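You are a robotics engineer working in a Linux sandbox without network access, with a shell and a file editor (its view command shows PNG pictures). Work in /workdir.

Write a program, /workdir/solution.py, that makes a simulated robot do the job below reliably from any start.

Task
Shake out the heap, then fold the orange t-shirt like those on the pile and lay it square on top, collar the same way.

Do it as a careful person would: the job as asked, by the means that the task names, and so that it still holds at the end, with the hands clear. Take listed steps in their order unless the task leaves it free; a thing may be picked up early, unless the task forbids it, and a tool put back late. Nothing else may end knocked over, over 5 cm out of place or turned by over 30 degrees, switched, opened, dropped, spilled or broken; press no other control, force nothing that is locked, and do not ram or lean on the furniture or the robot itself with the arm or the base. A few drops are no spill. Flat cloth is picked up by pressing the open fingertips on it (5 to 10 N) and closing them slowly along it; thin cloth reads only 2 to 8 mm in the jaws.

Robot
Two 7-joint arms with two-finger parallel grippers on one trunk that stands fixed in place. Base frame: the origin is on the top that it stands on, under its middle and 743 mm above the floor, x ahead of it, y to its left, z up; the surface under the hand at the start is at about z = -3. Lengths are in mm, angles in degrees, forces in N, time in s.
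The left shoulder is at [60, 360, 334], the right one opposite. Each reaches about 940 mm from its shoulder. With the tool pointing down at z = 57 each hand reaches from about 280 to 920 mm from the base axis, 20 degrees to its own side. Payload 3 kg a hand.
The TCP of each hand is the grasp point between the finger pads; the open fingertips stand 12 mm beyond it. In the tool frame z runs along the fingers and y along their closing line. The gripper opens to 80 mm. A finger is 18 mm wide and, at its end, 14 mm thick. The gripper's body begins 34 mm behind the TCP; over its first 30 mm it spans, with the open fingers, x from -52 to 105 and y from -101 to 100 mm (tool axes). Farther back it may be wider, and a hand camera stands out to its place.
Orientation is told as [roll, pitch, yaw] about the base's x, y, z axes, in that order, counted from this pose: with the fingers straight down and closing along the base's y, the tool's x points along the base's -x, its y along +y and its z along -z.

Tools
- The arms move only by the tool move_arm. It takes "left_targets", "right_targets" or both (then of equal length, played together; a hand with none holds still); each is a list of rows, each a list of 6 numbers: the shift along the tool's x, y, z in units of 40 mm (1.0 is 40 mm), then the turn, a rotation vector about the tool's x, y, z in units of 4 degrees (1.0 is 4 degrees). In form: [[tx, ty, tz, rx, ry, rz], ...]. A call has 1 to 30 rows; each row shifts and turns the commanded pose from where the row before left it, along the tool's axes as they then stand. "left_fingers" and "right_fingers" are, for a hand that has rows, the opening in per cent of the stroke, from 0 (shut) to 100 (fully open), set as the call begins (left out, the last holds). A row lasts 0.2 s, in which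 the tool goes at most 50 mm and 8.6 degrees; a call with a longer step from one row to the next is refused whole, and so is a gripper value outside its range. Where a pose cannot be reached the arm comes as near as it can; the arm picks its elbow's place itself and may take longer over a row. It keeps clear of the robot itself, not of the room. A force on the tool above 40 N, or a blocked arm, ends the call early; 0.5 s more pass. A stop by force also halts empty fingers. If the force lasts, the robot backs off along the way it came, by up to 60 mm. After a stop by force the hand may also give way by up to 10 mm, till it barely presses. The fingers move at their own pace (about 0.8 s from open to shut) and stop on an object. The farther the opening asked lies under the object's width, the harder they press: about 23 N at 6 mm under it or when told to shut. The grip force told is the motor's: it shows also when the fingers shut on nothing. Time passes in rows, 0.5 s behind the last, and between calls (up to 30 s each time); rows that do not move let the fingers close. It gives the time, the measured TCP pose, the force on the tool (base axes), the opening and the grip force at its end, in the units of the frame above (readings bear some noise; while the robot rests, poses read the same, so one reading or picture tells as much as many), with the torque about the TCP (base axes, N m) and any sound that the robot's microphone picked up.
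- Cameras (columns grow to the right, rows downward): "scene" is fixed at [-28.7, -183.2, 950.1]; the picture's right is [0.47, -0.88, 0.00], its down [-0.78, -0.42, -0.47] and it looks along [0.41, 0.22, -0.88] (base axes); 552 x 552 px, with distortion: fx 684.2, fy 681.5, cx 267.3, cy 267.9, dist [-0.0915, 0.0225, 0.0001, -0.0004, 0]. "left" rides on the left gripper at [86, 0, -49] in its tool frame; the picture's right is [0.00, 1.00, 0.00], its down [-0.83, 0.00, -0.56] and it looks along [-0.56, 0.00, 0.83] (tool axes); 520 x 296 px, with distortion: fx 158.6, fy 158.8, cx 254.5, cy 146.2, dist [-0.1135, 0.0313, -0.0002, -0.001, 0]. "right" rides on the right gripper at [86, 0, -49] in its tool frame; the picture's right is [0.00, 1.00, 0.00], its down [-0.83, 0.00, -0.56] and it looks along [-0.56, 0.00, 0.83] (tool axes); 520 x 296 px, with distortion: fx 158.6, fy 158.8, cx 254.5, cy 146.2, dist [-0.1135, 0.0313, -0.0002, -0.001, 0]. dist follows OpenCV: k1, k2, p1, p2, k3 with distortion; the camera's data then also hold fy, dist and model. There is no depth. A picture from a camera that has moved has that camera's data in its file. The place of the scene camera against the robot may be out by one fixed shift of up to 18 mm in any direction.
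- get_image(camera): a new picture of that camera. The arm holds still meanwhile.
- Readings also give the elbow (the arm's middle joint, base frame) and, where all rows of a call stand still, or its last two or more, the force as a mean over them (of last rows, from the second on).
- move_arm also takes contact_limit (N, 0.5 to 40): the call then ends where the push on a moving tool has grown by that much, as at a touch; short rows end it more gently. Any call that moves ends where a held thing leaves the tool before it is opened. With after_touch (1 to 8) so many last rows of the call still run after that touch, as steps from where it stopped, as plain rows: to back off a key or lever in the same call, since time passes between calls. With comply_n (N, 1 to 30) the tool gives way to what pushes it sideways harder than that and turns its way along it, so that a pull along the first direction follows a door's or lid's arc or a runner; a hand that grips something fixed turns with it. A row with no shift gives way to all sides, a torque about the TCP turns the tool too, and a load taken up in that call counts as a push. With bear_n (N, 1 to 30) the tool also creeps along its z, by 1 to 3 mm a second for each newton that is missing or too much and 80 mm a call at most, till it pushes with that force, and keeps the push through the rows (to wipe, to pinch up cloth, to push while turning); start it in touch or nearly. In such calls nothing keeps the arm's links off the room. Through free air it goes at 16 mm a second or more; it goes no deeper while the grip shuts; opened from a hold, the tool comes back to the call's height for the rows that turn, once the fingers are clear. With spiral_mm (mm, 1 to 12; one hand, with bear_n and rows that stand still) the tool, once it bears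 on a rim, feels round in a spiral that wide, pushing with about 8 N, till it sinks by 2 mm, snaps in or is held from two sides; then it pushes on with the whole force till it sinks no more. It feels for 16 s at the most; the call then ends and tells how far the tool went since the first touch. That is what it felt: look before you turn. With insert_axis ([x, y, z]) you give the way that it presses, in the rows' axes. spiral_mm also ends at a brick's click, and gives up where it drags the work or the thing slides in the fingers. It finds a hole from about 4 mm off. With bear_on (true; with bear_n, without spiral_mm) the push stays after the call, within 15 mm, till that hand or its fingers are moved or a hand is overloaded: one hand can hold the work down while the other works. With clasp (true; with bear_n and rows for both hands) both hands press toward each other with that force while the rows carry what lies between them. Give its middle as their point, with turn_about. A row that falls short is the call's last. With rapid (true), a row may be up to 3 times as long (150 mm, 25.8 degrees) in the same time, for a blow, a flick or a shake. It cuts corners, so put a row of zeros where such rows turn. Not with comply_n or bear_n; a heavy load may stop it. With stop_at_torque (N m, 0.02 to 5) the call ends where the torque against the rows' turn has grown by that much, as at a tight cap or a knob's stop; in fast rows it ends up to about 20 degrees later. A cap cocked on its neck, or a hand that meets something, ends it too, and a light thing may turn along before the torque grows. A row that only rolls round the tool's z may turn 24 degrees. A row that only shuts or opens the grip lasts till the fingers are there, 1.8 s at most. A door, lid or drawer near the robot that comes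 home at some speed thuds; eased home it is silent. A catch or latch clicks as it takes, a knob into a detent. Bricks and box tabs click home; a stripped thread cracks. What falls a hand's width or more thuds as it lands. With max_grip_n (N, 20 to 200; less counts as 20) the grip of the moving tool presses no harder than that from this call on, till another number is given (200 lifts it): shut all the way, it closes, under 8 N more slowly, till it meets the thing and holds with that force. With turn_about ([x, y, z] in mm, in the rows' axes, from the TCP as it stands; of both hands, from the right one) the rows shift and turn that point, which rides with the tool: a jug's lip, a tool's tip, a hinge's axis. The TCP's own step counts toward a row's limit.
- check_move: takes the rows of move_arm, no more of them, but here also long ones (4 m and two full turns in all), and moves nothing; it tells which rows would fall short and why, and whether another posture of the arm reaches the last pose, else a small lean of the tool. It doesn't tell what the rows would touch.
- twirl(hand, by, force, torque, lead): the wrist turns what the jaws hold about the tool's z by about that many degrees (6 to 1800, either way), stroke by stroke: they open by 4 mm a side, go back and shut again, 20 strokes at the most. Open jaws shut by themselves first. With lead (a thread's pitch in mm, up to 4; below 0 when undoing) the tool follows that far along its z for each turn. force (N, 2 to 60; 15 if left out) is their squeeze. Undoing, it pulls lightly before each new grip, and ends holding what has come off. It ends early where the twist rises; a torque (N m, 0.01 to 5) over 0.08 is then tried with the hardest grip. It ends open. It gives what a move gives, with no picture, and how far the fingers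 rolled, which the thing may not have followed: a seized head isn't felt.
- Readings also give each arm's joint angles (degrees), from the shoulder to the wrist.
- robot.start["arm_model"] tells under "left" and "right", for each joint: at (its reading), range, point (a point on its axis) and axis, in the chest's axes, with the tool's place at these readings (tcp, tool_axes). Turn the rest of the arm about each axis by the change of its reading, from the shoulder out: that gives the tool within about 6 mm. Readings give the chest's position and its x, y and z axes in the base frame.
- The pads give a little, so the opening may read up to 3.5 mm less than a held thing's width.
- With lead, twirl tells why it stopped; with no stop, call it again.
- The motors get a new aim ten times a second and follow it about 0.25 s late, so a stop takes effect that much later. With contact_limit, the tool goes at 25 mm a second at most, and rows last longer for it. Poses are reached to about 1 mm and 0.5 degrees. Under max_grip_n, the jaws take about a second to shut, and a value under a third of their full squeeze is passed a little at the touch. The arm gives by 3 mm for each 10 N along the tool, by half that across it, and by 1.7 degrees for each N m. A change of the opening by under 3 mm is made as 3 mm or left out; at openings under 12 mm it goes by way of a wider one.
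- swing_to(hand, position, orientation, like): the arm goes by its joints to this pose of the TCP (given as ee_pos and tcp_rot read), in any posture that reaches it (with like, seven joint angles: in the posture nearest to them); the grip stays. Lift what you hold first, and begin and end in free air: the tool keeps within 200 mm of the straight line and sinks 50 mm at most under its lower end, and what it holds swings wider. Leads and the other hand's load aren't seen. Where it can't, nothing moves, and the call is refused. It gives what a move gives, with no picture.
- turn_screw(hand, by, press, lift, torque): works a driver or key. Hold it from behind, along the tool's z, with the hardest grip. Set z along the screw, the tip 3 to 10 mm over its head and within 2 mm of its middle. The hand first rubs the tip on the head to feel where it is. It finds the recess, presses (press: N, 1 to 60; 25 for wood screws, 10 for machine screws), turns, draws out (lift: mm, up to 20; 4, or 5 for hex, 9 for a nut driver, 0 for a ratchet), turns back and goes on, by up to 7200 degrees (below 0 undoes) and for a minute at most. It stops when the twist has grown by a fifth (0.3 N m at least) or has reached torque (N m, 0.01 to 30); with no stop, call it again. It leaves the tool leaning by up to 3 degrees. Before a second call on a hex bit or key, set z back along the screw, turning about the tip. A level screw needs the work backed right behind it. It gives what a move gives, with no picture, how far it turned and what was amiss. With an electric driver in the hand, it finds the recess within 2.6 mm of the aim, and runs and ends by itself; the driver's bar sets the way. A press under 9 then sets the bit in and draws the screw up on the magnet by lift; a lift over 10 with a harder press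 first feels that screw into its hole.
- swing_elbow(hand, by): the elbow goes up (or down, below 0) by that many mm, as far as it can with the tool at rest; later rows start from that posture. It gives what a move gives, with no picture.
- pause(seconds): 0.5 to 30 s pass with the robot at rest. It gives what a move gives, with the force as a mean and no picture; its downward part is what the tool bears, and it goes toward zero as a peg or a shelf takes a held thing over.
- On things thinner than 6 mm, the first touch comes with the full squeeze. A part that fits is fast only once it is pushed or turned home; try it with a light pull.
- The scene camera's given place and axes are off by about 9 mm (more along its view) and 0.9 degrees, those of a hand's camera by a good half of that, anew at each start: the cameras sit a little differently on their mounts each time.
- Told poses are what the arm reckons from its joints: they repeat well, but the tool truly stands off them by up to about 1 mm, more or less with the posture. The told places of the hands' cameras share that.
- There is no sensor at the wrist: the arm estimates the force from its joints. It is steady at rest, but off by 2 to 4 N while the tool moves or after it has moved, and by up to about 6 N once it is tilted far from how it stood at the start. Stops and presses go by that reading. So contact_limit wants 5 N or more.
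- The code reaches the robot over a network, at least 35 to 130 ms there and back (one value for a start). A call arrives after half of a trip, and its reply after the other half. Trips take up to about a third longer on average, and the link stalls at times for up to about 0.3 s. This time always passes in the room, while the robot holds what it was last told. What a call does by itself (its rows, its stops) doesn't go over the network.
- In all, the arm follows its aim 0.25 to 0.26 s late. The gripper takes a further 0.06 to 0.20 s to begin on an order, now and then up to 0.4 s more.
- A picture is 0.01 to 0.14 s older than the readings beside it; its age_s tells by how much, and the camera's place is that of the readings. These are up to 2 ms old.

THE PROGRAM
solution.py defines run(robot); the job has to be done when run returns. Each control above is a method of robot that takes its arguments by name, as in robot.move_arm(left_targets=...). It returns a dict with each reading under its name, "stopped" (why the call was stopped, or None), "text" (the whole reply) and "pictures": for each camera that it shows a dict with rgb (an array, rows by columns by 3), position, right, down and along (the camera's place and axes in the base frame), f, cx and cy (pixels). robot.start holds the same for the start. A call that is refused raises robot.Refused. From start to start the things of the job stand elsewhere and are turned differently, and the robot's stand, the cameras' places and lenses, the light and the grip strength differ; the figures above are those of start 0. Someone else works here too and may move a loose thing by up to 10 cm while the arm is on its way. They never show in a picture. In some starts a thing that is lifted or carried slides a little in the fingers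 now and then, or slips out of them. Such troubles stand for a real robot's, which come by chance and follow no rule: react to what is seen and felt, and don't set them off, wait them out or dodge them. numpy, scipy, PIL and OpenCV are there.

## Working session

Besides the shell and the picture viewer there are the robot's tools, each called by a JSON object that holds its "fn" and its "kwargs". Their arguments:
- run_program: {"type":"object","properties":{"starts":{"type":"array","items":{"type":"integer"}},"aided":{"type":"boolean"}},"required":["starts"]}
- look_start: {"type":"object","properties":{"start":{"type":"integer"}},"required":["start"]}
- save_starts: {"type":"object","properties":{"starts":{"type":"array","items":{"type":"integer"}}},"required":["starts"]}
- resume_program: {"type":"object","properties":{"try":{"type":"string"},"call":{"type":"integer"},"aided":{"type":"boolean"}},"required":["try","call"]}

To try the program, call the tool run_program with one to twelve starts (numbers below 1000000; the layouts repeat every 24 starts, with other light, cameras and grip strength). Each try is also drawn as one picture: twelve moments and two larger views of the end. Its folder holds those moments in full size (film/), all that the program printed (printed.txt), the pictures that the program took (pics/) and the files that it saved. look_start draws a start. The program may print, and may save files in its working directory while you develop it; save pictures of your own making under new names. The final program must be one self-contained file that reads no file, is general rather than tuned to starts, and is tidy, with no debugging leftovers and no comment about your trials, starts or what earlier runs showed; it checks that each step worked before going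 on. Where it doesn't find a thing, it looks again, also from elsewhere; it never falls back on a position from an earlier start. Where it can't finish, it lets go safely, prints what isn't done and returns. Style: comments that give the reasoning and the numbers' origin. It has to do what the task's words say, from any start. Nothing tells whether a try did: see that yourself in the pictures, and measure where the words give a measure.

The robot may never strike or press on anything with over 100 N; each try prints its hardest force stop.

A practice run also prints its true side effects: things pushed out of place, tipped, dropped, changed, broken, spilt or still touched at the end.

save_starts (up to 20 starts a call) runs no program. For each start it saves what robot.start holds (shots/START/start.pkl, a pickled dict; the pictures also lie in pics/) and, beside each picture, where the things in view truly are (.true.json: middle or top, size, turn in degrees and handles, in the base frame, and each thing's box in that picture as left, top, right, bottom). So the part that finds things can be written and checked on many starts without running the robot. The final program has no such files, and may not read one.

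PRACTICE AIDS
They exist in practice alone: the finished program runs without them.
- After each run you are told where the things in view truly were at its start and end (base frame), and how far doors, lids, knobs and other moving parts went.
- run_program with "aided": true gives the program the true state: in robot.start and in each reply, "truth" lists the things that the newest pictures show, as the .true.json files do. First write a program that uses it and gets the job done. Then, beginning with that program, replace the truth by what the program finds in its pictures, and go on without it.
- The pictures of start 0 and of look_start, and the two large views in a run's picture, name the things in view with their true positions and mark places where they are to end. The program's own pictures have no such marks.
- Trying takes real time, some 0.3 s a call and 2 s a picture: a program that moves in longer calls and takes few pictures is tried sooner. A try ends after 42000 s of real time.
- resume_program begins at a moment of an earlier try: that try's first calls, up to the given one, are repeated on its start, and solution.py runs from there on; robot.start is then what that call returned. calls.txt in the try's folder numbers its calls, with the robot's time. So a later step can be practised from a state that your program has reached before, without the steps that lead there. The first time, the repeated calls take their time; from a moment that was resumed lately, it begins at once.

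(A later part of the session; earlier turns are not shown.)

```bash
cd /workdir; python3 dev/lg.py 048:2008 74 75 '.' 200 | grep -v -E 'scan>|view>|travel|rise' | sed -n '/READY/,$p' | cut -c1-190 | grep -v -E 'ELBOW' | head -44; grep -n 'CHECK' runs/048_start2008/log.txt | awk -F: '$1>0' | grep "'right': \[\[" | tail -400 | grep -E "\-375" | head -1 | sed 's/.*{/{/' | cut -c1-1500; python3 -c "
import pickle
d=pickle.load(open('runs/048_start2008/look75.pkl','rb')); print(d['pile'],d['table'])"
```

```text
READY -97 ['right','left'] jointR@6=-14 mastL@11=-11 pilel@11=-9
swing left [522 55 127 9 28 -4] 3411 [25,28,2,109,21,64,24]
swing right [319 24 127 10 -15 -4] 3413 [69,7,-13,147,-35,22,79]
t=3414 approach>thread 2 r:[354,29,127,10,-15,-4] w80 J[ 62 10 -8 142] l:[488,50,127,9,28,-4] w80 J[ 26 24 3 116]
t=3416 pinch>press 6 40 r:[353,30,37,10,-15,-4] w40 J[ 66 25 -15 139] l:[489,50,37,9,28,-4] w40 J[ 26 35 4 114]
t=3420 press>touch 27 stopped in row 14 (left hand): the force on the tool changed by as much as was asked; the r:[353,29,20,10,-15,-4] w40 J[ 67 28 -16 137] l:[488,50,20,9,28,-4] w40 J[ 26 
t=3421 press>touch 16 stopped in row 5 (right hand): the force on the tool changed by as much as was asked; the r:[353,30,19,10,-15,-4] w40 J[ 67 28 -16 137]
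t=3423 carry>pinch 2 0 r:[355,21,21,10,-15,-4] w9.2 J[ 68 28 -17 139] l:[490,40,21,9,28,-4] w8.7 J[ 26 38 4 112]
t=3423 pinch>stay 1 r:[355,21,21,10,-15,-4] w9.2 J[ 68 28 -17 139] l:[490,40,21,9,28,-4] w8.7 J[ 26 38 4 112]
t=3426 carry>bear 12 r:[376,-120,311,8,-19,-0] w8.8 J[ 72 -38 -32 156] l:[512,-98,312,8,22,0] w8.3 J[36 27 5 81]
t=3429 carry>thread 7 r:[185,-165,351,23,-7,-5] w8.8 J[ 82 -68 -13 165] l:[315,-113,350,21,34,-0] w8.3 J[ 40 2 10 114]
t=3433 carry>thread 17 r:[-18,-193,390,97,30,-63] w8.3 J[124 -34 22 150] l:[63,-80,390,40,51,-13] w8.0 J[ 56 -39 24 155]
t=3437 carry>thread 20 r:[-220,-345,352,37,1,34] w7.1 J[137 -98 52 170] l:[-104,-264,353,-13,43,-19] w7.8 J[ 61 12 36 110]
t=3440 carry>thread 6 r:[-219,-344,267,30,-11,31] w7.1 J[137 -92 72 170] l:[-103,-264,268,0,21,-4] w7.8 J[ 73 18 28 109]
t=3445 carry>thread 23 r:[-267,-275,189,53,62,-79] w7.0 J[110 39 43 117] l:[-152,-195,188,22,70,16] w7.7 J[ 44 38 56 123]
t=3449 carry>thread 14 r:[-327,-194,90,40,6,-20] w6.3 J[118 16 32 140] l:[-198,-143,122,21,75,37] w7.7 J[ 53 52 47 115]
t=3451 carry>thread 5 r:[-344,-167,66,42,-2,-23] w6.6 J[125 24 26 130] l:[-216,-158,123,40,76,51] w7.5 J[ 54 55 49 114]
t=3453 carry>release 10 32 r:[-371,-135,97,43,-4,-20] w31 J[126 24 25 124] l:[-212,-160,139,34,52,60] w32 J[ 64 50 41 102]
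SETBACK ,approached as far as the arm can: row 9 (row 9: the arm would meet the other arm; short by 16 mm and 0 degrees)
[-371,-135,97]
[-20,-4,43]
right_cont
elbow 3454 [83,42,19,101,52,81,73] [65,86,512] [-212 -159 139 34 53. 60]
t=3455 carry>release 8 32 r:[-372,-133,101,43,-4,-20] w31 J[126 24 25 123] l:[-211,-160,139,34,52,60] w32 J[ 83 43 19 101]
SETBACK ,approached as far as the arm can: row 2 (row 2: the arm would meet the other arm; short by 4 mm and 0 degrees)
[-372,-133,101]
[-20,-4,43]
right_cont
t=3456 carry>release 8 32 r:[-372,-133,102,43,-4,-20] w31 J[126 24 25 123] l:[-211,-160,139,34,53,60] w32 J[ 83 43 19 101]
FAIL a hand fell short of its aim {'right': ([-375,-130,114,43,-4,-20]),'left': ([-187,-175,148,34,52,60. ])} t: 3456 | left_ee_pos: [-211,-160,139] | left_tcp_rot: [60,53,34] | left_contact
t=3457 let_go>stay 1 40 l:[-211,-160,139,34,53,60] w40 J[ 83 43 19 101] r:[-372,-133,102,43,-4,-20] w39 J[126 24 25 123]
t=3462 retrace>thread 16 r:[-268,-276,190,52,62,-80] w39 J[119 36 34 116] l:[-151,-195,189,22,71,16] w40 J[ 73 25 23 121]
t=3468 retrace>thread 23 r:[-219,-345,268,30,-11,32] w39 J[139 -90 71 170] l:[-105,-264,269,0,21,-4] w40 J[ 85 17 17 109]
t=3470 retrace>thread 6 r:[-219,-344,351,37,1,33] w39 J[138 -96 51 171] l:[-103,-265,352,-14,42,-19] w40 J[ 73 11 23 109]
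t=3474 retrace>thread 20 r:[-18,-195,390,96,30,-63] w39 J[140 -31 7 149] l:[62,-78,388,40,50,-13] w40 J[ 67 -37 15 155]
t=3478 retrace>thread 17 r:[185,-166,350,23,-7,-5] w39 J[ 96 -72 -23 164] l:[316,-114,351,21,35,-1] w40 J[ 51 3 0 113]
swing right [-100. -225. 480. 135. 0. 0.] 3481 [135,-63,2,145,1,98,1]
swing left [400. 480. 400. 0. 0. 0.] 3483 [-18,-36,-0,142,-0,73,-19]
swing right [-261 -152 200. 120. 17. 0. ] 3486 [139,-7,5,146,9,57,18]
t=3487 inspect>scan 2 80 r:[-260,-152,200,120,17,-0] w79 J[139 -7 5 146]
t=3488 inspect>scan 4 80 r:[-303,-78,199,119,16,0] w79 J[135 4 4 132]
t=3490 inspect>scan 5 80 r:[-385,-127,200,120,17,-0] w79 J[139 10 10 124]
t=3491 inspect>scan 4 80 r:[-343,-200,199,120,16,0] w79 J[140 0 14 138]
t=3493 inspect>scan 6 80 r:[-218,-225,201,120,16,0] w79 J[140 -21 10 160]
(array([-227.42828972, -211.32646049]), 304.9690100971111) (array([ 80., -40.]), 45.5)
```

```bash
cd /workdir; for d in runs/04[678]_start*; do python3 - $d <<'E'
import sys,re,pickle,glob
d=sys.argv[1]
try: L=open(d+'/log.txt').read().split('\n')
except: sys.exit()
pk=sorted(glob.glob(d+'/look*.pkl'))
if not pk: sys.exit()
P=pickle.load(open(pk[0],'rb'))['pile']
if P[0][0]>0: sys.exit()
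eas={}; carry=None; n=0; ext=''
for l in L:
    l=l.split(' ',1)[-1]
    if l.startswith('LOOK'): n=l.split()[1]
    if l.startswith('eased'):
        m=re.match(r'eased (-?\d+) \[([^\]]*)\] (\[.*?\]) \[([^\]]*)\]',l)
        if m and m[2].strip(): eas[m[1]]=([round(float(v)) for v in m[2].split()][-4:],[round(float(v)) for v in m[4].split()])
    if l.startswith('READY'): rd=l.split()[1]
    if 'carry>bear' in l: carry=(rd,eas.get(rd))
    if l.startswith('EXT'): ext=re.sub(r' +',' ',re.sub(r'\.\d*','',l))
    if l.startswith('STACK') and carry:
        print(d[5:],[int(v) for v in P[0]],int(P[1]),n,carry,re.sub(r'array|\.\d*|np.float64| +(?= )','',l).split(')) (')[0][6:34].replace(' ',''),ext[4:].split('size')[1][:11]); carry=None
E
done
```

```text
046_start303 [-261, -54] 325 11 ('-17', ([10, 118, -50, 39], [18, 27, 79])) (([-7,-1]),8)(([114,7]),  [243 215] 
046_start306 [-195, -149] 327 15 ('-16', ([121, 36, -50, 48], [41, 30, 62])) (([-9,-11]),-1)(([24,-9  [249 243] 
046_start310 [-182, -157] 345 40 ('-29', ([156, 36, -50, 68], [17, 30, 79])) (([-5,-20]),-7)(([28,  [253 262] 
046_start318 [-295, -18] 329 24 ('-24', ([21, 146, -50, 55], [73, 64, 77])) (([-12,0]),9)(([138,6]),  [229 224 ]
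046_start323 [-188, -75] 290 12 ('-15', ([120, 26, 2, 54], [8, 33, 65])) (([1,-5]),-1)(([27,-5])  [249 221] 
046_start323 [-188, -75] 290 42 ('-17', ([111, 44, 14, 48], [23, 36, 62])) (([-10,-15]),-9)(([33,-  [260 218] 
046_start328 [-225, -214] 305 14 ('-45', ([134, 4, 0, 56], [34, 80, 80])) (([7,-6]),-3)(([11,-6])  [238 196] 
046_start431 [-153, -117] 307 14 ('-14', ([124, 31, 12, 48], [22, 38, 60])) (([1,-10]),-4)(([31,-  [248 225] 
047_start1006 [-182, -156] 345 18 ('-28', ([36, 39, -50, 68], [20, 26, 79])) (([-6,-14]),-2)(([31,-  [255 208] 
047_start1022 [-313, -54] 303 11 ('-22', ([42, 138, -50, 36], [42, 52, 72])) (([5,9]),3)(([410,619]),  [202 216] 
047_start1022 [-313, -54] 303 12 ('-56', ([133, 123, -49, 39], [29, 70, 79])) (([-3,-24]),-4)(([114,  [248 222] 
047_start310 [-181, -157] 345 12 ('-24', ([110, 17, -50, 64], [24, 28, 76])) (([0,-8]),-5)(([17,-5])  [238 241 ]
047_start318 [-295, -18] 329 25 ('-20', ([112, 136, -31, 60], [9, 26, 80])) (([-19,-0]),2)(([119,6]  [241 228] 
047_start318 [-295, -18] 329 56 ('-26', ([118, 170, -28, 68], [32, 34, 80])) (([-27,-0]),9)(([144,5])  [249 220] 
047_start328 [-225, -214] 305 26 ('-45', ([120, 4, 0, 41], [80, 48, 67])) (([11,-6]),-7)(([15,-6  [246 203] 
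048_start2003 [-188, -73] 290 11 ('-15', ([122, 45, -10, 49], [25, 31, 60])) (([-4,-9]),-3)(([39,-7])  [246 223] 
048_start2006 [-313, -53] 303 13 ('-21', ([58, 141, -50, 22], [39, 44, 80])) (([-13,-16]),2)(([126,-7  [253 226] 
048_start2006 [-313, -53] 303 30 ('-56', ([128, 115, -50, 41], [27, 64, 80])) (([-9,-26]),-1)(([99,-  [252 234] 
048_start2007 [-263, -55] 325 12 ('-19', ([73, 108, -17, 57], [12, 13, 79])) (([-10,-4]),-2)(([96,-0]  [278 226 ]
048_start2008 [-226, -211] 305 39 ('-89', ([141, 0, 0, 54], [37, 80, 72])) (([12,-26]),-8)(([12,  [237 230] 
048_start2008 [-226, -211] 305 58 ('-45', ([133, 5, -1, 57], [34, 80, 80])) (([20,-19]),-11)(([24,  [229 242] 
048_start2008 [-226, -211] 305 75 ('-97', ([77, 0, 0, 58], [49, 80, 80])) (([6,-24]),-5)(([6,-2  [231 256] 
048_start2008 [-226, -211] 305 104 ('-99', ([80, 0, 0, 44], [50, 80, 80])) (([16,-19]),0)(([16,-1  [230 215] 
048_start2009 [-199, -163] 321 12 ('-32', ([39, 31, -50, 68], [50, 44, 78])) (([1,-19]),-7)(([30,-1  [252 221] 
048_start2010 [-193, -147] 328 27 ('-16', ([118, 36, -38, 52], [23, 25, 64])) (([-10,-6]),0)(([32,-0])  [256 228] 
```

```bash
cd /workdir; for s in 2000 2001 2004 2006 2010; do echo "== $s"; cat runs/048_start$s/printed.txt | cut -c1-150; python3 dev/lg.py 048:$s 0 9999 'LOOK|FLAT|FAIL|SLID|SEE' 60 | awk '/^LOOK/{printf "\n%s ", $2; next}{printf "%s | ", $0}' | sed -E 's/SEE \(\(\[[^]]*\]\),[-0-9]*\)//g' | tr '\n' ';' | cut -c1-1700; echo; done
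```

```text
== 2000
A shake went wrong: a hand fell short of its aim
A shake went wrong: a pinch caught no cloth
A shake went wrong: a pinch caught no cloth
A shake went wrong: a pinch caught no cloth
Beginning anew: the shirt would not lie flat
The shirt is folded and lies on the pile.
;1 ;2 ;3 ;4  flaw 47 | ;5  flaw 52 | ;6  flaw 71 | FLAT True flaw 71 [ -7 -207] | ;7 ;8  flaw 29 | ;9  flaw 34 | FLAT False flaw 34 [-23 -91] | FAIL a hand fell short of its aim {'left': ([ 99,150,568,17, | ;10 ;11 ;12 ;13 ;14 ;15 ;16 ;17 ;18 ;19 ;20 ;21  flaw 23 | ;22  flaw 12 | FLAT False flaw 12 [-99 -3. ] | ;23  flaw 11 | ;24  flaw 15 | SLID (([ 22,-83]),-8) | ;25  flaw 15 | SLID (([-24,-14]),-3) | ;26  flaw 19 | ;27  flaw 18 | SLID (([-54,2]),20) | ;28  flaw 19 | ;29  flaw 19 | SLID (([ 10,123]),-18) | ;30  flaw 19 | ;31 SLID (([-111,75]),54) | ;32 ;33 

== 2001
A fold went wrong: stopped in row 3 (left hand): the arm was blocked (arm near the other arm); the commanded pose is now the measured one
numpy/_core/fromnumeric.py:3860: RuntimeWarning: Mean o
  return _methods._mean(a, axis=axis, dtype=dtype,
numpy/_core/_methods.py:144: RuntimeWarning: invalid va
  ret = ret.dtype.type(ret / rcount)
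Beginning anew: the folded shirt is not of the pile's size
Beginning anew: a fold could not be made
The shirt is folded and lies on the pile.
;1 ;2 ;3 ;4 ;5  flaw 32 | ;6  flaw 30 | FLAT True flaw 30 [-33 -2] | ;7 FLAT False flaw 16 [-37 -7] | ;8  flaw 14 | ;9  flaw 19 | SLID (([-23,-72]),-10) | ;10  flaw 19 | ;11  flaw 11 | SLID (([101,334]),-40) | ;12  flaw 10 | ;13  flaw 10 | ;14  flaw 10 | SLID (([ 35,-79]),12) | ;15  flaw 11 | FAIL stopped in row 3 (left hand): the arm was blocked (arm  | ;16 ;17 ;18 ;19 ;20 ;21 ;22  flaw 31 | ;23  flaw 37 | ;24  flaw 42 | ;25  flaw 35 | FLAT False flaw 35 [-62 -7] | ;26 ;27  flaw 16 | ;28  flaw 19 | ;29  flaw 14 | FLAT False flaw 14 [-90 -13] | ;30  flaw 13 | SLID (([ 6,-6]),3) | ;31  flaw 21 | FAIL a hand fell short of its aim {'right': ([ 71,-152,126.  | SLID (([32,10]),-3) | ;32  flaw 20 | SLID (([-18,-16]),7) | ;33  flaw 24 | FAIL a hand fell short of its aim {'left': ([ 89,-161,126. , | FAIL a hand fell short of its aim {'right': ([ 89,-161,126.  | SLID (([13,16]),-3) | ;34  flaw 10 | SLID (([-27,-16]),6) | ;35  flaw 21 | SLID (([ 9,17]),-3) | ;36 FLAT False flaw 12 [-90 0] | ;37  flaw 12 | SLID (([ 4,11]),0) | ;38  flaw 11 | ;39  flaw 12 | SLID (([ 30,-153]),11) | ;40  flaw 22 | ;41  flaw 11 | ;42  flaw 10 | SLID (([ 18. ,135]),-28) | ;43  flaw 14 | ;44  flaw 13 | SLID (([-3,6]),-1) | ;45  flaw 15 | ;46  flaw 11 | SLID (([135,215]),-43) | ;47  flaw 11 | ;48 ;49 

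== 2004
A shake went wrong: stopped in row 29 (left hand): the arm was blocked (arm near the other arm); the commanded pose is now the measured one
A shake went wrong: a hand fell short of its aim
A shake went wrong: a pinch caught no cloth
Beginning anew: a fold came out untidy
The shirt is folded and lies on the pile.
;1 ;2 FAIL stopped in row 29 (left hand): the arm was blocked (arm | ;3 FAIL a hand fell short of its aim {'right': ([ 80,187,55,67, | FAIL a hand fell short of its aim {'left': ([400. ,479,400.  | ;4 ;5 ;6 ;7 ;8  flaw 42 | ;9  flaw 52 | ;10  flaw 46 | ;11  flaw 38 | ;12  flaw 45 | ;13  flaw 55 | FLAT False flaw 55 [-256 -43] | ;14 ;15  flaw 27 | FLAT False flaw 27 [-36 -49] | ;16 ;17 ;18  flaw 35 | FLAT False flaw 35 [-263 -7] | ;19 ;20  flaw 41 | ;21  flaw 42 | FLAT False flaw 42 [-279 -7] | ;22 FLAT False flaw 21 [-31 -47] | ;23  flaw 22 | ;24  flaw 21 | SLID (([-9,23]),-5) | ;25  flaw 25 | SLID (([65,1]),-2) | ;26  flaw 24 | SLID (([-29,-16]),-15) | ;27  flaw 18 | ;28  flaw 20 | SLID (([-1,67]),-5) | ;29  flaw 38 | SLID (([ 3,41]),-4) | ;30  flaw 50 | ;31 ;32  flaw 84 | ;33  flaw 79 | FLAT False flaw 79 [-34 -79] | ;34 FLAT False flaw 45 [ -23 -269] | ;35 ;36  flaw 26 | FLAT False flaw 26 [-20 -96] | ;37  flaw 51 | SLID (([15,-9]),-2) | ;38  flaw 29 | ;39  flaw 30 | SLID (([-25,174]),-7) | ;40  flaw 21 | ;41  flaw 17 | ;42  flaw 18 | SLID (([ -8,-11]),9) | ;43  flaw 16 | SLID (([-6,10]),-0) | ;44  flaw 19 | ;45  flaw 17 | ;46  flaw 17 | ;47 ;48 

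== 2006
Beginning anew: the folded shirt is not square on the pile
The shirt is folded and lies on the pile.
;1 ;2 ;3 ;4 ;5  flaw 10 | FLAT False flaw 10 [-19 13] | ;6  flaw 10 | ;7  flaw 20 | SLID (([ 49,-269]),29) | ;8  flaw 16 | ;9  flaw 10 | ;10  flaw 10 | SLID (([63,49]),-18) | ;11  flaw 11 | ;12 ;13 ;14 ;15 ;16 ;17 ;18 ;19 ;20 ;21 ;22 FLAT False flaw 7 [ 11. -30] | ;23  flaw 9 | ;24  flaw 16 | SLID (([ 20. ,220]),-22) | ;25  flaw 15 | ;26  flaw 8 | SLID (([ 95,166]),-30) | ;27  flaw 7 | SLID (([120,57]),-97) | ;28  flaw 8 | ;29 ;30 ;31 ;32 

== 2010
Stacking went wrong: a pinch caught no cloth
The shirt is folded and lies on the pile.
;1 ;2 ;3 ;4 ;5  flaw 60 | ;6  flaw 15 | ;7  flaw 29 | ;8  flaw 44 | ;9  flaw 19 | ;10  flaw 44 | ;11  flaw 61 | FLAT False flaw 61 [-13 -43] | ;12 ;13  flaw 31 | ;14  flaw 26 | ;15  flaw 39 | FLAT False flaw 39 [6 7] | ;16 ;17  flaw 22 | FLAT False flaw 22 [22. -4] | ;18  flaw 23 | ;19  flaw 22 | ;20  flaw 25 | ;21  flaw 26 | SLID (([ 9,58]),-5) | ;22  flaw 20 | ;23  flaw 19 | ;24  flaw 18 | SLID (([ 8,36]),-21) | ;25  flaw 20 | ;26 ;27 ;28 ;29 ;30 ;31 
```

```bash
cd /workdir; REACH=520 NOFIT=1 python3 dev/show.py view/a.jpg 6 260 runs/048_start2000:9,10,11,12,13,14,15,16,17,18,19,20 2>&1 | tail -3; python3 dev/lg.py 048:2000 9 21 'LOOK|PLANS|READY|pinch>stay|lay>pinch|FAIL|LIE' 150
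```

```text
LOOK 9
LIE [ 367 -240 327 333 203] 5 161721 False
PLANS 40 [ -3 -4 -8. -9 -11 -12]
READY -4 ['right','left'] piler@0=2 fingl@0=31 farl@12=44
t=289 shake_and_lay>pinch 1 0 r:[269,3,9,-18,0,0] w4.2 J[ 55 24 2 149] l:[569,-101,11,-198,-0,0] w4.2 J[39 51 3 90]
t=290 pinch>stay 1 r:[269,3,9,-18,0,0] w4.2 J[ 55 24 2 149] l:[569,-101,11,-198,-0,0] w4.2 J[39 51 3 90]
FAIL a hand fell short of its aim {'left': ([ 99,150,568,17,-0,0]),'right': ([403,253,517,199,21,-3])} t: 307 | left_ee_pos: [114,106,539] | left_tcp_
LOOK 10
PLANS 60 [39 39 34 33 28 28. ]
READY 40 ['right'] jointR@1=37 nearr@1=44 farr@6=78
t=350 shake_and_lay>pinch 1 0 r:[178,-111,13,9,24,-2] w4.1 J[ 54 16 6 160]
t=351 pinch>stay 1 r:[178,-111,13,9,24,-2] w4.1 J[ 54 16 6 160]
LOOK 11
PLANS 50 [ 2 -1. -3 -5 -7 -26]
READY 2 ['left','right'] nearr@8=24 jointR@8=24 pilel@11=37
t=391 shake_and_lay>pinch 1 0 l:[473,-22,9,-90,0,0] w3.6 J[ 41 36 1 121] r:[467,-534,7,89,0,0] w3.8 J[-23 26 0 144]
t=392 pinch>stay 1 l:[473,-22,9,-90,0,0] w3.6 J[ 41 36 1 121] r:[467,-534,7,89,0,0] w3.8 J[-23 26 0 144]
LOOK 12
LIE [ 570 -246 126 233 -8] 5 109224 False
PLANS 40 [-43 -56 -60 -65 -69 -75]
READY -44 ['right','left'] mastR@12=-2 pilel@11=4 jointR@11=39
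t=443 shake_and_lay>pinch 1 0 r:[356,-181,11,42,3,-0] w0.0 J[ 31 19 -1 160] l:[545,-7,10,-137,-1,0] w6.2 J[ 33 40 3 111]
t=444 pinch>stay 1 r:[356,-181,11,42,3,-0] w0.0 J[ 31 19 -1 160] l:[545,-7,10,-137,-1,0] w6.2 J[ 33 40 3 111]
LOOK 13
LIE [ 572. -241 129. 231 -10] 5 107892 False
PLANS 40 []
PLANS 60 [17 17 17. 16 14 13]
READY 17 ['right'] fingr@0=-7 jointR@10=74 nearr@10=75
t=470 shake_and_lay>pinch 1 0 r:[534,-496,10,110,0,-0] w27 J[-16 29 0 136]
t=471 pinch>stay 1 r:[534,-496,10,110,0,-0] w3.9 J[-15 29 0 135]
t=472 pinch>stay 1 r:[533,-496,10,110,0,-0] w4.3 J[-16 29 0 136]
LOOK 14
PLANS 50 [ 1 -0 -3 -6 -7 -26]
READY 2 ['left','right'] nearr@8=22 jointR@8=22 pilel@11=29
t=513 shake_and_lay>pinch 1 0 l:[523,-34,10,-98,-0,-0] w3.6 J[ 38 41 1 111] r:[449,-534,9,81,0,0] w6.0 J[-24 24 0 147]
t=514 pinch>stay 1 l:[523,-34,10,-98,-0,-0] w3.6 J[ 38 41 1 111] r:[449,-534,9,81,0,0] w6.0 J[-24 24 0 147]
LOOK 15
LIE [ 500. -282 144 215 67] 5 125829 True
PLANS 40 [-39 -42. -56 -57 -58 -60. ]
READY -39 ['left','right'] jointR@0=15 nearr@9=21 farl@12=22
t=561 shake_and_lay>pinch 1 0 l:[422,-70,10,-123,-1,-0] w4.1 J[ 46 36 3 121] r:[278,-286,14,55,26,4] w0.0 J[ 22 13 -1 165]
t=562 pinch>stay 1 l:[422,-70,10,-123,-1,-0] w4.1 J[ 46 36 3 121] r:[278,-286,14,55,26,4] w0.0 J[ 22 13 -1 165]
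LOOK 16
LIE [ 500 -278 145 216 63] 5 123417 True
PLANS 40 [-39 -42 -56 -57 -58 -59]
READY -39 ['left','right'] jointR@0=15 nearr@9=21 farl@12=22
t=589 shake_and_lay>pinch 1 0 l:[441,-62,9,-125,0,0] w5.0 J[ 46 36 1 120] r:[278,-286,12,53,26,4] w7.0 J[ 21 14 -1 165]
t=591 pinch>stay 1 l:[441,-61,9,-125,-0,0] w5.0 J[ 45 36 1 120] r:[278,-286,12,53,26,4] w0.0 J[ 21 14 -1 165]
t=591 pinch>stay 1 l:[441,-61,9,-125,-0,0] w5.0 J[ 45 36 1 120] r:[278,-286,12,53,26,4] w0.0 J[ 21 14 -1 165]
LOOK 17
LIE [ 491 -277 143 219. 70] 6 127062 True
PLANS 60 [21 21 21 20 18 16]
READY 21 ['right'] fingr@0=-3 jointR@10=74 nearr@10=75
t=621 shake_and_lay>pinch 1 0 r:[532,-510,10,113,0,-0] w26 J[-19 29 1 135]
t=621 pinch>stay 1 r:[532,-510,11,112,0,-0] w4.6 J[-19 29 1 135]
t=623 pinch>stay 1 r:[531,-510,11,113,0,-0] w4.2 J[-19 29 0 135]
LOOK 18
PLANS 50 [ 2. -0 -3 -7 -7 -26]
READY 2 ['left','right'] nearr@8=22 jointR@8=22 pilel@11=29
t=665 shake_and_lay>pinch 1 0 l:[452,-34,8,-93,-0,0] w5.3 J[ 42 35 2 123] r:[419,-532,10,86,-0,0] w5.0 J[-19 22 -2 152]
t=666 pinch>stay 1 l:[452,-34,8,-93,-0,0] w5.3 J[ 42 35 2 123] r:[419,-532,10,86,-0,0] w5.0 J[-19 22 -2 152]
LOOK 19
LIE [ 511 -267 142 218 54. ] 5 116820 True
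PLANS 40 [-39 -42 -44 -47 -52 -53]
READY -39 ['left','right'] nearr@9=21 jointR@9=21 farl@12=22
t=709 shake_and_lay>pinch 1 0 l:[446,-55,10,-126,0,0] w4.1 J[ 45 36 1 120] r:[287,-270,14,53,25,4] w2.0 J[ 23 14 0 163]
t=710 pinch>stay 1 l:[446,-55,10,-126,0,0] w4.1 J[ 45 36 1 120] r:[287,-270,14,53,25,4] w2.0 J[ 23 14 0 163]
LOOK 20
READY 33 ['left'] farl@1=14 jointL@1=14 mastL@1=134
```

View /workdir/view/a.jpg

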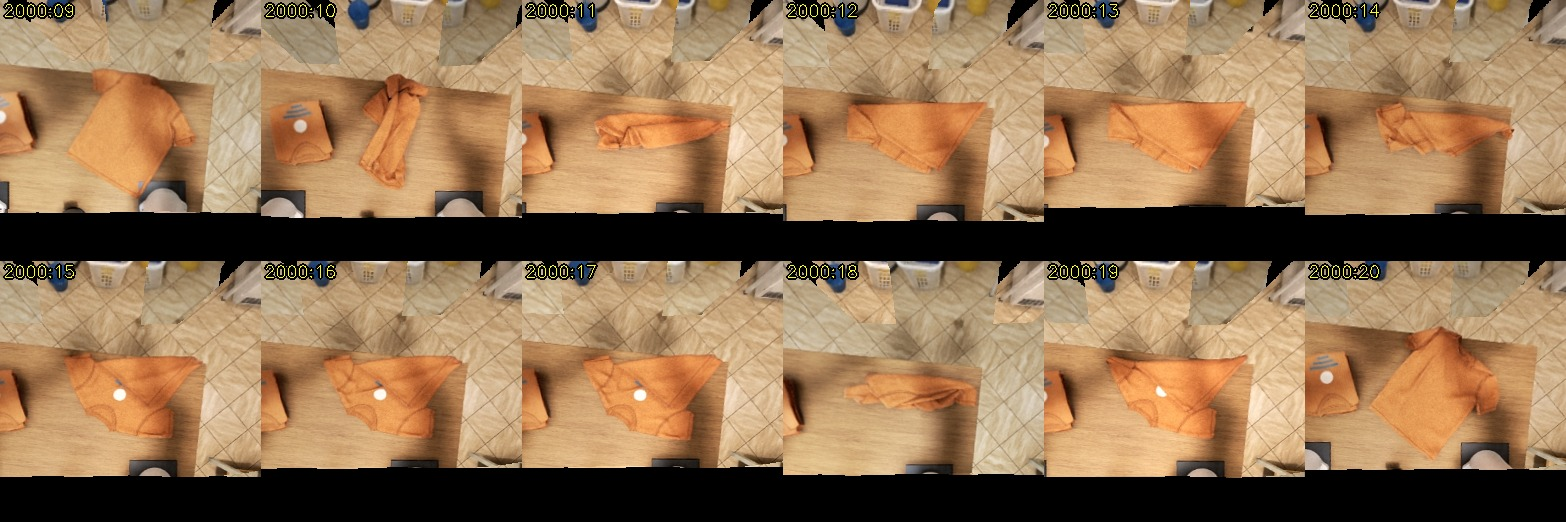

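```bash
cd /workdir; sed -n 1,30p dev/show.py; cat dev/ed.py dev/final.py; cat src/35_shirt.py | sed -n 1,140p
```

```text
# show.py out cols size dir[:looks]... : top-down maps of saved looks with mask, fit and truth
import sys,pickle,glob,os; sys.path.insert(0,'/workdir/dev')
from sol import *
from tile import tile
def loadlook(f):
    d=pickle.load(open(f,'rb')); V=[]
    for p,c in d['views']:
        cam=HandCamera.__new__(HandCamera); cam.__dict__.update(c); V.append(View(p,cam))
    d['V']=V; d['table']=Frame(*d['table']); d['pile']=Frame(*d['pile']); return d
def rgbmap(v,xy,z):
    o=[]
    for k in range(3):
        l=np.float32(v.picture['rgb'][...,k]); l[v.camera.blind]=np.nan; v.layers['t']=l; o.append(v.on_plane('t',xy,z))
    return np.stack(o,-1)
def topdown(d,g,z=None):
    V=sorted(d['V'],key=lambda v:norm(v.position[:2]-g.xy.mean((0,1))))
    im=None
    for v in V:
        m=rgbmap(v,g.xy,d['z']+4 if z is None else z); im=m if im is None else np.where(np.isnan(im),m,im)
    return np.ascontiguousarray(np.nan_to_num(im).astype(np.uint8)[...,::-1])
def draw(f,size=300,fit=True,reach=400):
    d=loadlook(f); c=find_cloth(d['V'],d['table'],d['z'],d['pile'])
    g=Grid(c.middle if c else (400,0),reach,2*reach/size); im=topdown(d,g); txt=''
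    def pl(p,col): cv2.polylines(im,[np.int32(g.index(p)[:,::-1]*16)],True,col,1,cv2.LINE_AA,4)
    if c and fit:
        for p in c.edge[::2]: cv2.circle(im,tuple(np.int32(g.index(p)[::-1].round()).tolist()),0,(0,0,0),-1)
        if c.area>80000:
            lie=fit_lie(c); pl(lie.place(FLAT.edge),(255,255,0)); txt=' m%.0f'%lie.misfit(c)
        txt+=' a%.0f p%d'%(c.area/1000,c.shows_print())
    t=d['truth'].get('shirt')
def sub(f,a,b):
    s=open(f).read(); assert a in s,(f,a); open(f,'w').write(s.replace(a,b))
def between(f,a,b,new):
    s=open(f).read(); i=s.index(a); j=s.index(b,i) if b else len(s); open(f,'w').write(s[:i]+new+s[j:])
B,A,V,S,P,J=['/workdir/src/'+n+'.py' for n in ('10_base','20_arms','30_vision','35_shirt','40_plan','50_job')]
R='/workdir/src/37_relief.py'
# final.py [out]: the parts without the logging lines
import re,glob,sys
s=''.join(open(f).read() for f in sorted(glob.glob('/workdir/src/[0-9]*.py')))
s=''.join(l for l in s.splitlines(True) if not re.match(r'\s*(if lie: )?(log\(|dump\(|DBG)',l))
s=s.replace('''        except self.robot.Refused as refusal:
            return False''','''        except self.robot.Refused:
            return False''').replace('for (score, plan), (','for (_, plan), (').replace('for score, plan in plans:','for _, plan in plans:')
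open(sys.argv[1] if sys.argv[1:] else '/workdir/solution.py','w').write(s)
# ---------------------------------------------------------------- the shirt's outline

class Shape:
    """An outline that the shirt should have at some stage, in its own frame."""

    def __init__(self, outline):
        self.outline, self.edge = outline, outline_points(outline, 12)
        self.middle, self.area = self.edge.mean(0), cv2.contourArea(np.float32(outline))
        self.grid = Grid(self.middle, 400, 2)
        self.depth_map = self.grid.depth_in(self.grid.fill(outline))

    def depth(self, local):
        return self.grid.sample(self.depth_map, local)

    def fit(self, cloth, guess):
        """The frame in which this outline best follows the cloth's."""
        def misses(place):
            depth = self.depth(Frame.at(place).to_local(cloth.edge))
            return depth - np.clip(depth, 0, cloth.unseen)

        return Frame.at(optimize.least_squares(misses, guess.place, loss="cauchy", f_scale=8).x)

    def flaw(self, cloth, frame):
        """How far the cloth sticks out of this outline or falls short of it; short sleeves count less."""
        lack = cloth.lack(frame.to_base(self.edge)) / np.where(abs(self.edge[:, 1]) <= HEM[1], 1, 3)
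        return max(-self.depth(frame.to_local(cloth.edge)).min(), lack.max())


# The flat shirt, measured in top-down maps; x runs from the hem to the collar.
HEM, ARMPIT, CUFF_LOW, CUFF, SHOULDER_SEAM, NECK = HALF_SHIRT = np.array(
    [[0, 177], [277, 177], [275, 222], [355, 265], [430, 160], [468, 55]], float)
PRINT = np.array([300.0, 0])
MIRROR = np.array([1, -1])
CREASE = PILE_SIZE[1] / 2 - 6     # of the side folds, from the middle; they roll outward as the shirt is carried
HEM_CREASE = 76                   # narrower flaps would fall open at the hem while the folded shirt hangs
TAPER = 210                       # so the creases slant inward over this length, which ends up underneath
FLAT = Shape(np.vstack([HALF_SHIRT, [[456, 0]], HALF_SHIRT[::-1] * MIRROR]))
HALF_STRIP = np.array([[0, HEM_CREASE], [TAPER, CREASE], [451, CREASE], NECK])
ONE_SIDE_IN = {side: Shape(np.vstack([HALF_STRIP, HALF_SHIRT[::-1] * MIRROR]) * (1, side)) for side in (1, -1)}
STRIP = Shape(np.vstack([HALF_STRIP, HALF_STRIP[::-1] * MIRROR]))
PACKET = Shape(box(-PILE_SIZE[0] / 2, PILE_SIZE[0] / 2, -CREASE, CREASE))
PACKET_THICKNESS = 16             # of the folded shirt at its edges
LEAST_AREA = 100 * 100            # even the heap covers over twice this
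OVERHANG = 70                     # so much cloth may hang over the table's edge
BRINK = 10                        # and that edge is known to within this


class Cloth:
    """The shirt as seen from above: its mask in a map and its outline."""

    def __init__(self, grid, mask, orange, on_table, height=None, creased=None):
        self.grid, self.mask, self.orange, self.height, self.creased = grid, mask, orange, height, creased
        self.depth = grid.depth_in(mask)
        self.edge = outline_points(ndimage.gaussian_filter1d(grid.outline(mask), 1.5, axis=0, mode="wrap"), 6)
        self.middle = grid.xy[mask].mean(0)
        self.area = mask.sum() * grid.cell ** 2
        # Where the outline runs along the table's edge or the pile, more cloth may be out of sight.
        self.unseen = OVERHANG * (grid.sample(on_table, self.edge) < BRINK)
        brink = on_table < BRINK
        hanging = brink & (grid.depth_in(mask & brink) > np.maximum(1.5 * (on_table - BRINK), -OVERHANG))
        self.lacking = np.maximum(-grid.depth_in(mask | hanging), 0)

    def lack(self, points):
        """How far the cloth falls short of these points."""
        return self.grid.sample(self.lacking, points)

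    def corner(self, near, outward):
        """The point of the outline that juts out most in a direction, near a given one."""
        apart = self.edge - near
        return self.edge[np.argmax(apart @ outward - norm(apart) ** 2 / 90)]

    def edge_from(self, frame, start, toward):
        """Where a ray last leaves the cloth, all in a frame's own axes."""
        ray = start + np.arange(400)[::-1, None] * np.asarray(toward)
        return ray[np.minimum(self.grid.sample(self.depth, frame.to_base(ray)), 0).argmax()]

    def cut_off(self):
        """The points of the outline at which the pictures end."""
        return self.edge[self.grid.sample(self.grid.depth_in(np.isnan(self.orange)), self.edge) > -6]

    def ends(self):
        """The two points of the outline that are farthest apart."""
        apart = norm(self.edge[:, None] - self.edge)
        return self.edge[list(np.unravel_index(apart.argmax(), apart.shape))]

    def tips(self):
        """Lobes and corners, the one with the narrowest neck first: it is likely a sleeve."""
        hull = self.grid.fill(cv2.convexHull(np.float32(self.edge))[:, 0])
        notch = self.grid.sample(self.grid.depth_in(hull), self.edge)
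        lobes = []
        for steps in range(8, 20):
            before, after = np.roll(self.edge, steps, 0), np.roll(self.edge, -steps, 0)
            in_cloth = self.grid.sample(self.depth, (before + after) / 2) > 0
            set_off = 40 + np.minimum(np.roll(notch, steps), np.roll(notch, -steps)) - notch
            lobes.append(in_cloth * set_off * steps / (norm(after - before) + 20))
        lobes = ndimage.gaussian_filter1d(np.max(lobes, axis=0), 1, mode="wrap")
        peaks = np.flatnonzero(lobes == ndimage.maximum_filter1d(lobes, 17, mode="wrap"))
        return self.edge[peaks[np.argsort(-lobes[peaks])]]

    def shows_print(self):
        """Whether ink is seen on it, a quarter of the disc's area or more."""
        return ((self.depth > 10) & (self.orange < -0.2)).sum() * self.grid.cell ** 2 > 400


class Lie:
    """The shirt lying flat but for one straight fold, which may also miss it altogether."""

    def __init__(self, numbers):
        x, y, angle, fold_angle, self.fold_offset = self.numbers = numbers
        self.frame = Frame(np.array([x, y]) - FLAT.middle[0] * heading(angle), angle)
        self.fold_normal = heading(fold_angle)

    def past_fold(self, local):
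        return (local - FLAT.middle) @ self.fold_normal - self.fold_offset

    def place(self, local):
        """Where these points of the flat shirt lie."""
        over = np.maximum(self.past_fold(local), 0)[..., None]
        return self.frame.to_base(local - 2 * over * self.fold_normal)

    def overlap(self, local):
        """How deep these points lie over or under the part on the fold's other side."""
        mirrored = local - 2 * self.past_fold(local)[..., None] * self.fold_normal
        return FLAT.depth(mirrored)

    def misses(self, cloth):
        """How far the seen outline is from this one, and this one outside the seen."""
        local = self.frame.to_local(cloth.edge[::2])
        depth = np.minimum(np.maximum(FLAT.depth(local), self.overlap(local)), -self.past_fold(local))
        return np.append(depth - np.clip(depth, 0, cloth.unseen[::2]), cloth.lack(self.place(FLAT.edge)))

    def misfit(self, cloth):
        return np.sqrt((self.misses(cloth) ** 2).sum() / len(cloth.edge[::2]))


def radii(points, centre):
    """How far a shape reaches from a centre, in 72 directions."""
    reach = np.zeros(72)
    np.maximum.at(reach, np.int32(np.round(angle_of(points - centre) / 5)) % 72, norm(points - centre))
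    return reach
```

```bash
cd /workdir; cat > dev/t60.py <<'E'
import sys,time,warnings; sys.path.insert(0,'/workdir/dev')
from show import *
from multiprocessing import Pool
def jobs():
    for d in sorted(glob.glob('runs/04[78]_start*')):
        n=0
        for l in open(d+'/log.txt'):
            w=l.split()
            if len(w)>2 and w[1]=='LOOK': n=int(w[2])
            if len(w)>2 and w[1]=='EXT':
                f=[float(v) for v in re.search(r'frame \[([^\]]*)\]',l)[1].split()]
                yield d,n,f
def one(a):
    dd,n,f=a; d=loadlook(f'{dd}/look{n:02d}.pkl'); P=d['pile']; g=P.moved(f[:2],f[2])
    with warnings.catch_warnings(record=True) as W:
        warnings.simplefilter('always')
        c=find_packet(d['V'],d['table'],d['z'],P,g.origin)[0]
        top=d['z']+np.median(c.height[c.mask]); front=find_print(d['V'],top,Frame(c.middle,g.angle),40)
        p=packet_frame(c,(front or g).angle); o=p.to_local(c.edge); x=faults(c,p,front,42*(misplacement(p,P)<250))
    if not front: return f'{dd[5:]}:{n} none {[ (w.lineno) for w in W]}'
    col=p.to_local(front.to_base((122,0)))
    return f'{dd[5:]}:{n} off {misplacement(p,P):.0f} len {np.ptp(o[:,0]):.0f} colx {col[0]-o[:,0].max():.0f} ex {max(x.values()):.0f} {[ (w.lineno) for w in W] or ""}'
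r=Pool(2).map(one,list(jobs()))
for i in range(0,len(r),3): print(' | '.join(s.replace('_start',':').ljust(46) for s in r[i:i+3]))
E
OMP_NUM_THREADS=1 python3 dev/t60.py
```

```text
047:1006:17 off 753 len 227 colx 15 ex -2      | 047:1006:18 off 46 len 253 colx 2 ex -6        | 047:1006:19 off 15 len 239 colx 5 ex 10       
047:1006:20 off 1 len 240 colx 1 ex 10         | 047:1006:21 off 6 len 240 colx -5 ex -5        | 047:1006:22 off 4 len 242 colx -10 ex -2      
047:1008:16 off 831 len 229 colx 22 ex 0       | 047:1008:17 off 593 len 230 colx 24 ex -1      | 047:1008:18 off 4 len 245 colx 0 ex 6         
047:1008:19 off 1 len 243 colx 3 ex 6          | 047:1008:20 off 4 len 248 colx 1 ex 4          | 047:1008:21 off 5 len 244 colx 3 ex 4         
047:1008:35 off 432 len 230 colx 13 ex -3      | 047:1008:36 off 10 len 239 colx 1 ex -8        | 047:1009:14 none []                           
047:1011:13 off 311 len 227 colx 17 ex -3      | 047:1011:14 off 58 len 247 colx 6 ex -0        | 047:1011:15 off 12 len 268 colx -32 ex 1      
047:1011:16 off 27 len 253 colx -27 ex 0       | 047:1011:17 off 19 len 253 colx -29 ex -8      | 047:1016:11 off 518 len 233 colx 12 ex -1     
047:1016:12 off 6 len 237 colx -1 ex -7        | 047:1021:22 off 529 len 232 colx 9 ex -3       | 047:1021:23 off 312 len 237 colx 4 ex -3      
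047:1021:24 off 4 len 240 colx -3 ex -8        | 047:1022:10 off 654 len 242 colx 14 ex -3      | 047:1022:11 off 654 len 202 colx 49 ex 18     
047:1022:12 off 172 len 248 colx 26 ex 8       | 047:1022:13 off 21 len 241 colx 10 ex -2       | 047:1022:14 off 13 len 243 colx 8 ex 1        
047:310:11 off 766 len 233 colx 10 ex -3       | 047:310:12 off 35 len 243 colx 10 ex 3         | 047:310:13 off 5 len 243 colx 2 ex -3         
047:318:24 off 777 len 234 colx -9 ex 4        | 047:318:25 none []                             | 047:318:26 off 18 len 263 colx -39 ex 6       
047:318:27 off 11 len 264 colx -44 ex 6        | 047:318:28 none []                             | 047:318:29 none []                            
047:318:55 off 752 len 242 colx 16 ex -0       | 047:318:56 none []                             | 047:318:57 off 23 len 247 colx 16 ex -4       
047:318:58 off 14 len 247 colx 12 ex -1        | 047:328:13 off 814 len 250 colx 5 ex 18        | 047:328:25 off 690 len 235 colx 18 ex -2      
047:328:26 none []                             | 047:328:27 none []                             | 047:328:28 off 8 len 244 colx -4 ex 3         
047:328:29 none []                             | 047:388:37 off 356 len 246 colx -0 ex -3       | 047:388:38 off 8 len 235 colx 4 ex -7         
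048:2000:31 off 370 len 228 colx 18 ex -3      | 048:2000:32 off 364 len 228 colx 17 ex -3      | 048:2000:33 off 16 len 236 colx 6 ex -7       
048:2001:17 none []                            | 048:2001:48 off 560 len 236 colx 18 ex -1      | 048:2001:49 off 9 len 242 colx 10 ex -2       
048:2002:19 off 259 len 236 colx 11 ex 2       | 048:2002:20 off 17 len 236 colx 12 ex -7       | 048:2003:10 off 691 len 236 colx 17 ex -2     
048:2003:11 off 50 len 244 colx 20 ex 4        | 048:2003:12 off 16 len 238 colx 5 ex -1        | 048:2004:47 off 295 len 236 colx 2 ex -3      
048:2004:48 off 7 len 240 colx -4 ex -3        | 048:2005:14 off 533 len 232 colx 11 ex -0      | 048:2005:15 off 306 len 234 colx 11 ex -1     
048:2005:16 off 296 len 234 colx 11 ex -1      | 048:2005:17 off 16 len 227 colx 11 ex -4       | 048:2005:18 off 3 len 239 colx -1 ex 1        
048:2005:19 off 6 len 239 colx -1 ex 2         | 048:2005:20 off 8 len 243 colx -9 ex -1        | 048:2006:12 off 720 len 227 colx 19 ex 0      
048:2006:13 off 176 len 256 colx 21 ex -3      | 048:2006:14 off 14 len 247 colx 2 ex -3        | 048:2006:15 off 25 len 239 colx 5 ex 9        
048:2006:16 off 21 len 238 colx 0 ex 0         | 048:2006:29 off 772 len 235 colx 16 ex -2      | 048:2006:30 off 144 len 252 colx 23 ex 5      
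048:2006:31 off 10 len 250 colx 5 ex 0         | 048:2006:32 off 3 len 243 colx 7 ex -4         | 048:2007:11 off 684 len 229 colx 11 ex -3     
048:2007:12 off 113 len 250 colx 26 ex 8       | 048:2007:13 off 16 len 246 colx 3 ex -8        | 048:2008:21 off 879 len 227 colx 54 ex 1      
048:2008:22 off 26 len 259 colx 13 ex 31       | 048:2008:38 off 692 len 234 colx 11 ex -3      | 048:2008:39 off 42 len 234 colx 14 ex 6       
048:2008:40 off 27 len 239 colx 4 ex 2         | 048:2008:57 off 772 len 223 colx 10 ex -3      | 048:2008:58 off 48 len 231 colx -8 ex 4       
048:2008:59 off 20 len 240 colx -10 ex 22      | 048:2008:74 off 689 len 227 colx 7 ex -3       | 048:2008:75 off 32 len 236 colx -6 ex 3       
048:2008:76 off 26 len 241 colx -16 ex 6       | 048:2008:103 off 891 len 236 colx 7 ex -3      | 048:2008:104 off 19 len 229 colx 9 ex 2       
048:2008:105 off 21 len 233 colx -1 ex 1       | 048:2008:106 off 19 len 242 colx -14 ex 2      | 048:2008:107 off 12 len 240 colx -18 ex 2     
048:2009:11 off 732 len 236 colx 13 ex -3      | 048:2009:12 off 56 len 251 colx 9 ex -4        | 048:2009:13 off 5 len 250 colx 1 ex -4        
048:2010:26 off 628 len 239 colx 10 ex 2       | 048:2010:27 off 33 len 255 colx 15 ex 9        | 048:2010:28 off 56 len 252 colx 16 ex -2      
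048:2010:29 off 22 len 246 colx -2 ex -4       | 048:2010:30 off 22 len 239 colx 4 ex -8        | 048:2010:31 off 10 len 241 colx -3 ex -7      
048:2011:13 off 809 len 248 colx 4 ex -0       | 048:2011:14 off 3 len 244 colx 4 ex -4        
```

```bash
cd /workdir; for d in runs/04[678]_start*; do python3 - $d <<'E'
import sys,re,numpy as np
d=sys.argv[1]
try: L=open(d+'/log.txt').read().split('\n')
except: sys.exit()
out=[];n=0
for l in L:
    l=l.split(' ',1)[-1]
    if l.startswith('LOOK'): n=l.split()[1]
    if l.startswith('EXT'):
        a=[np.array([float(v) for v in g.replace(',',' ').split()]) for g in re.findall(r'\[([^\]]*)\]',l)]
        lo,hi,sz,f=a[:4]; ex=a[4] if len(a)>4 else [0]
        e=np.array([hi[0]-122,-lo[0]-122,hi[1]-107,-lo[1]-107]); an=np.radians(abs(f[2]))
        mis=max(abs(f[0])+101*an,abs(f[1])+122*an)
        if mis<60: out.append(f"{n}:e{e[abs(e).argmax()]:+.0f}{'FBLR'[abs(e).argmax()]} m{mis:.0f} w{sz[1]:.0f} x{max(ex):.0f}/{np.argmax(ex)}")
        elif out and out[-1]!='#': out.append('#')
    if l.startswith('TUG'):
        k=np.array([float(v) for v in re.findall(r'\[([^\]]*)\]',l)[1].split()]).reshape(2,2); out.append('T%.0f'%np.linalg.norm(k,axis=1).max())
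if any(o[0]=='T' for o in out): print(d[5:].replace('_start',':'),' '.join(out))
E
done
```

```text
046:306 15:e+30F m31 w243 x14/1 T30 16:e+24R m29 w226 x9/3 T30 17:e+22R m25 w221 x-8/1 T12 18:e+11B m18 w218 x-7/3
046:310 40:e+47R m52 w263 x25/0 41:e+42R m9 w264 x26/0 T5 42:e+36R m14 w264 x26/0 T15 43:e+39R m14 w266 x28/0 T10
046:318 25:e+34L m16 w256 x18/0 T13 26:e+34L m9 w260 x22/0 T10 27:e+29L m7 w260 x22/0 T2 28:e+24L m6 w259 x21/0
046:322 18:e-18L m19 w205 x-10/2 T7
046:323 12:e+23F m30 w222 x-6/1 T36 # 42:e+31F m46 w219 x-1/1 43:e+18F m18 w227 x-5/1 T17 44:e+17R m13 w227 x-4/1
046:328 14:e-13L m18 w197 x6/2 T17 15:e-8F m5 w206 x-4/2
046:388 16:e+34L m16 w272 x34/0 T3 17:e+33L m2 w273 x35/0 T2 18:e+32L m7 w272 x35/0 T2 19:e+32L m4 w271 x33/0 #
046:431 14:e+27F m35 w225 x-5/1 T35 15:e+36R m21 w244 x6/0 T25 16:e+39R m25 w249 x11/0 T23 17:e+22R m18 w227 x-9/1
047:1006 18:e+32F m48 w209 x-5/1 19:e+36L m15 w242 x13/1 T10 20:e+24L m1 w238 x11/1 T9 21:e+21L m4 w235 x8/1 T5 22:e-9F m4 w212 x-2/4
047:1008 18:e+6F m4 w216 x8/2 T3 19:e+3B m1 w216 x6/2 T0 20:e+7B m4 w215 x4/2 T4 21:e+6B m5 w215 x6/2 # 36:e+20R m10 w230 x-8/0 T4
047:1011 14:e+30R m56 w206 x-3/4 15:e+30F m12 w205 x0/0 T18 16:e+17R m27 w210 x0/4 T4 17:e+10R m19 w208 x-8/3
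047:1022 13:e+24L m21 w233 x2/1 T18 14:e+21L m14 w228 x-1/1 T7
047:310 12:e+31R m34 w241 x3/0 T29 13:e+14L m6 w235 x-3/0
047:318 26:e+22L m19 w239 x4/1 T24 27:e+21F m11 w227 x5/4 T13 28:e+21F m14 w229 x14/4 T11 29:e+14F m14 w231 x14/4 # 57:e+14F m22 w218 x-3/4 T25 58:e+14L m13 w224 x-2/1
047:328 26:e-6L m29 w203 x14/4 T29 27:e-6B m12 w225 x14/4 T11 28:e+10R m9 w229 x2/1 T8 29:e+6B m6 w216 x14/4
048:2005 17:e+21R m14 w233 x-5/0 T0 18:e+12L m3 w239 x1/0 T0 19:e+14R m6 w240 x2/0 T0 20:e+14R m8 w237 x-1/0
048:2006 14:e+20L m12 w226 x-4/1 T21 15:e+42L m25 w247 x9/0 T13 16:e+36L m21 w241 x3/0 T9 # 31:e+23L m11 w235 x-2/1 T20 32:e+14L m4 w235 x-3/0
048:2008 22:e+49R m24 w268 x30/0 # 39:e+40R m44 w231 x6/2 T30 40:e+41R m30 w236 x-2/0 T4 # 58:e+50R m44 w243 x5/0 59:e+49R m20 w260 x22/0 # 75:e+58R m36 w256 x18/0 T14 76:e+39R m26 w244 x6/0 T2 # 104:e+20R m22 w216 x2/2 T27 105:e+17R m20 w239 x3/1 T14 106:e+20R m19 w233 x3/1 T14 107:e+24R m11 w237 x1/1
048:2010 27:e+45F m39 w229 x9/1 T32 28:e+52F m54 w231 x-2/1 29:e+15F m22 w205 x-4/2 T18 30:e+9R m21 w215 x-7/3 T13 31:e-6L m9 w211 x-7/3
```

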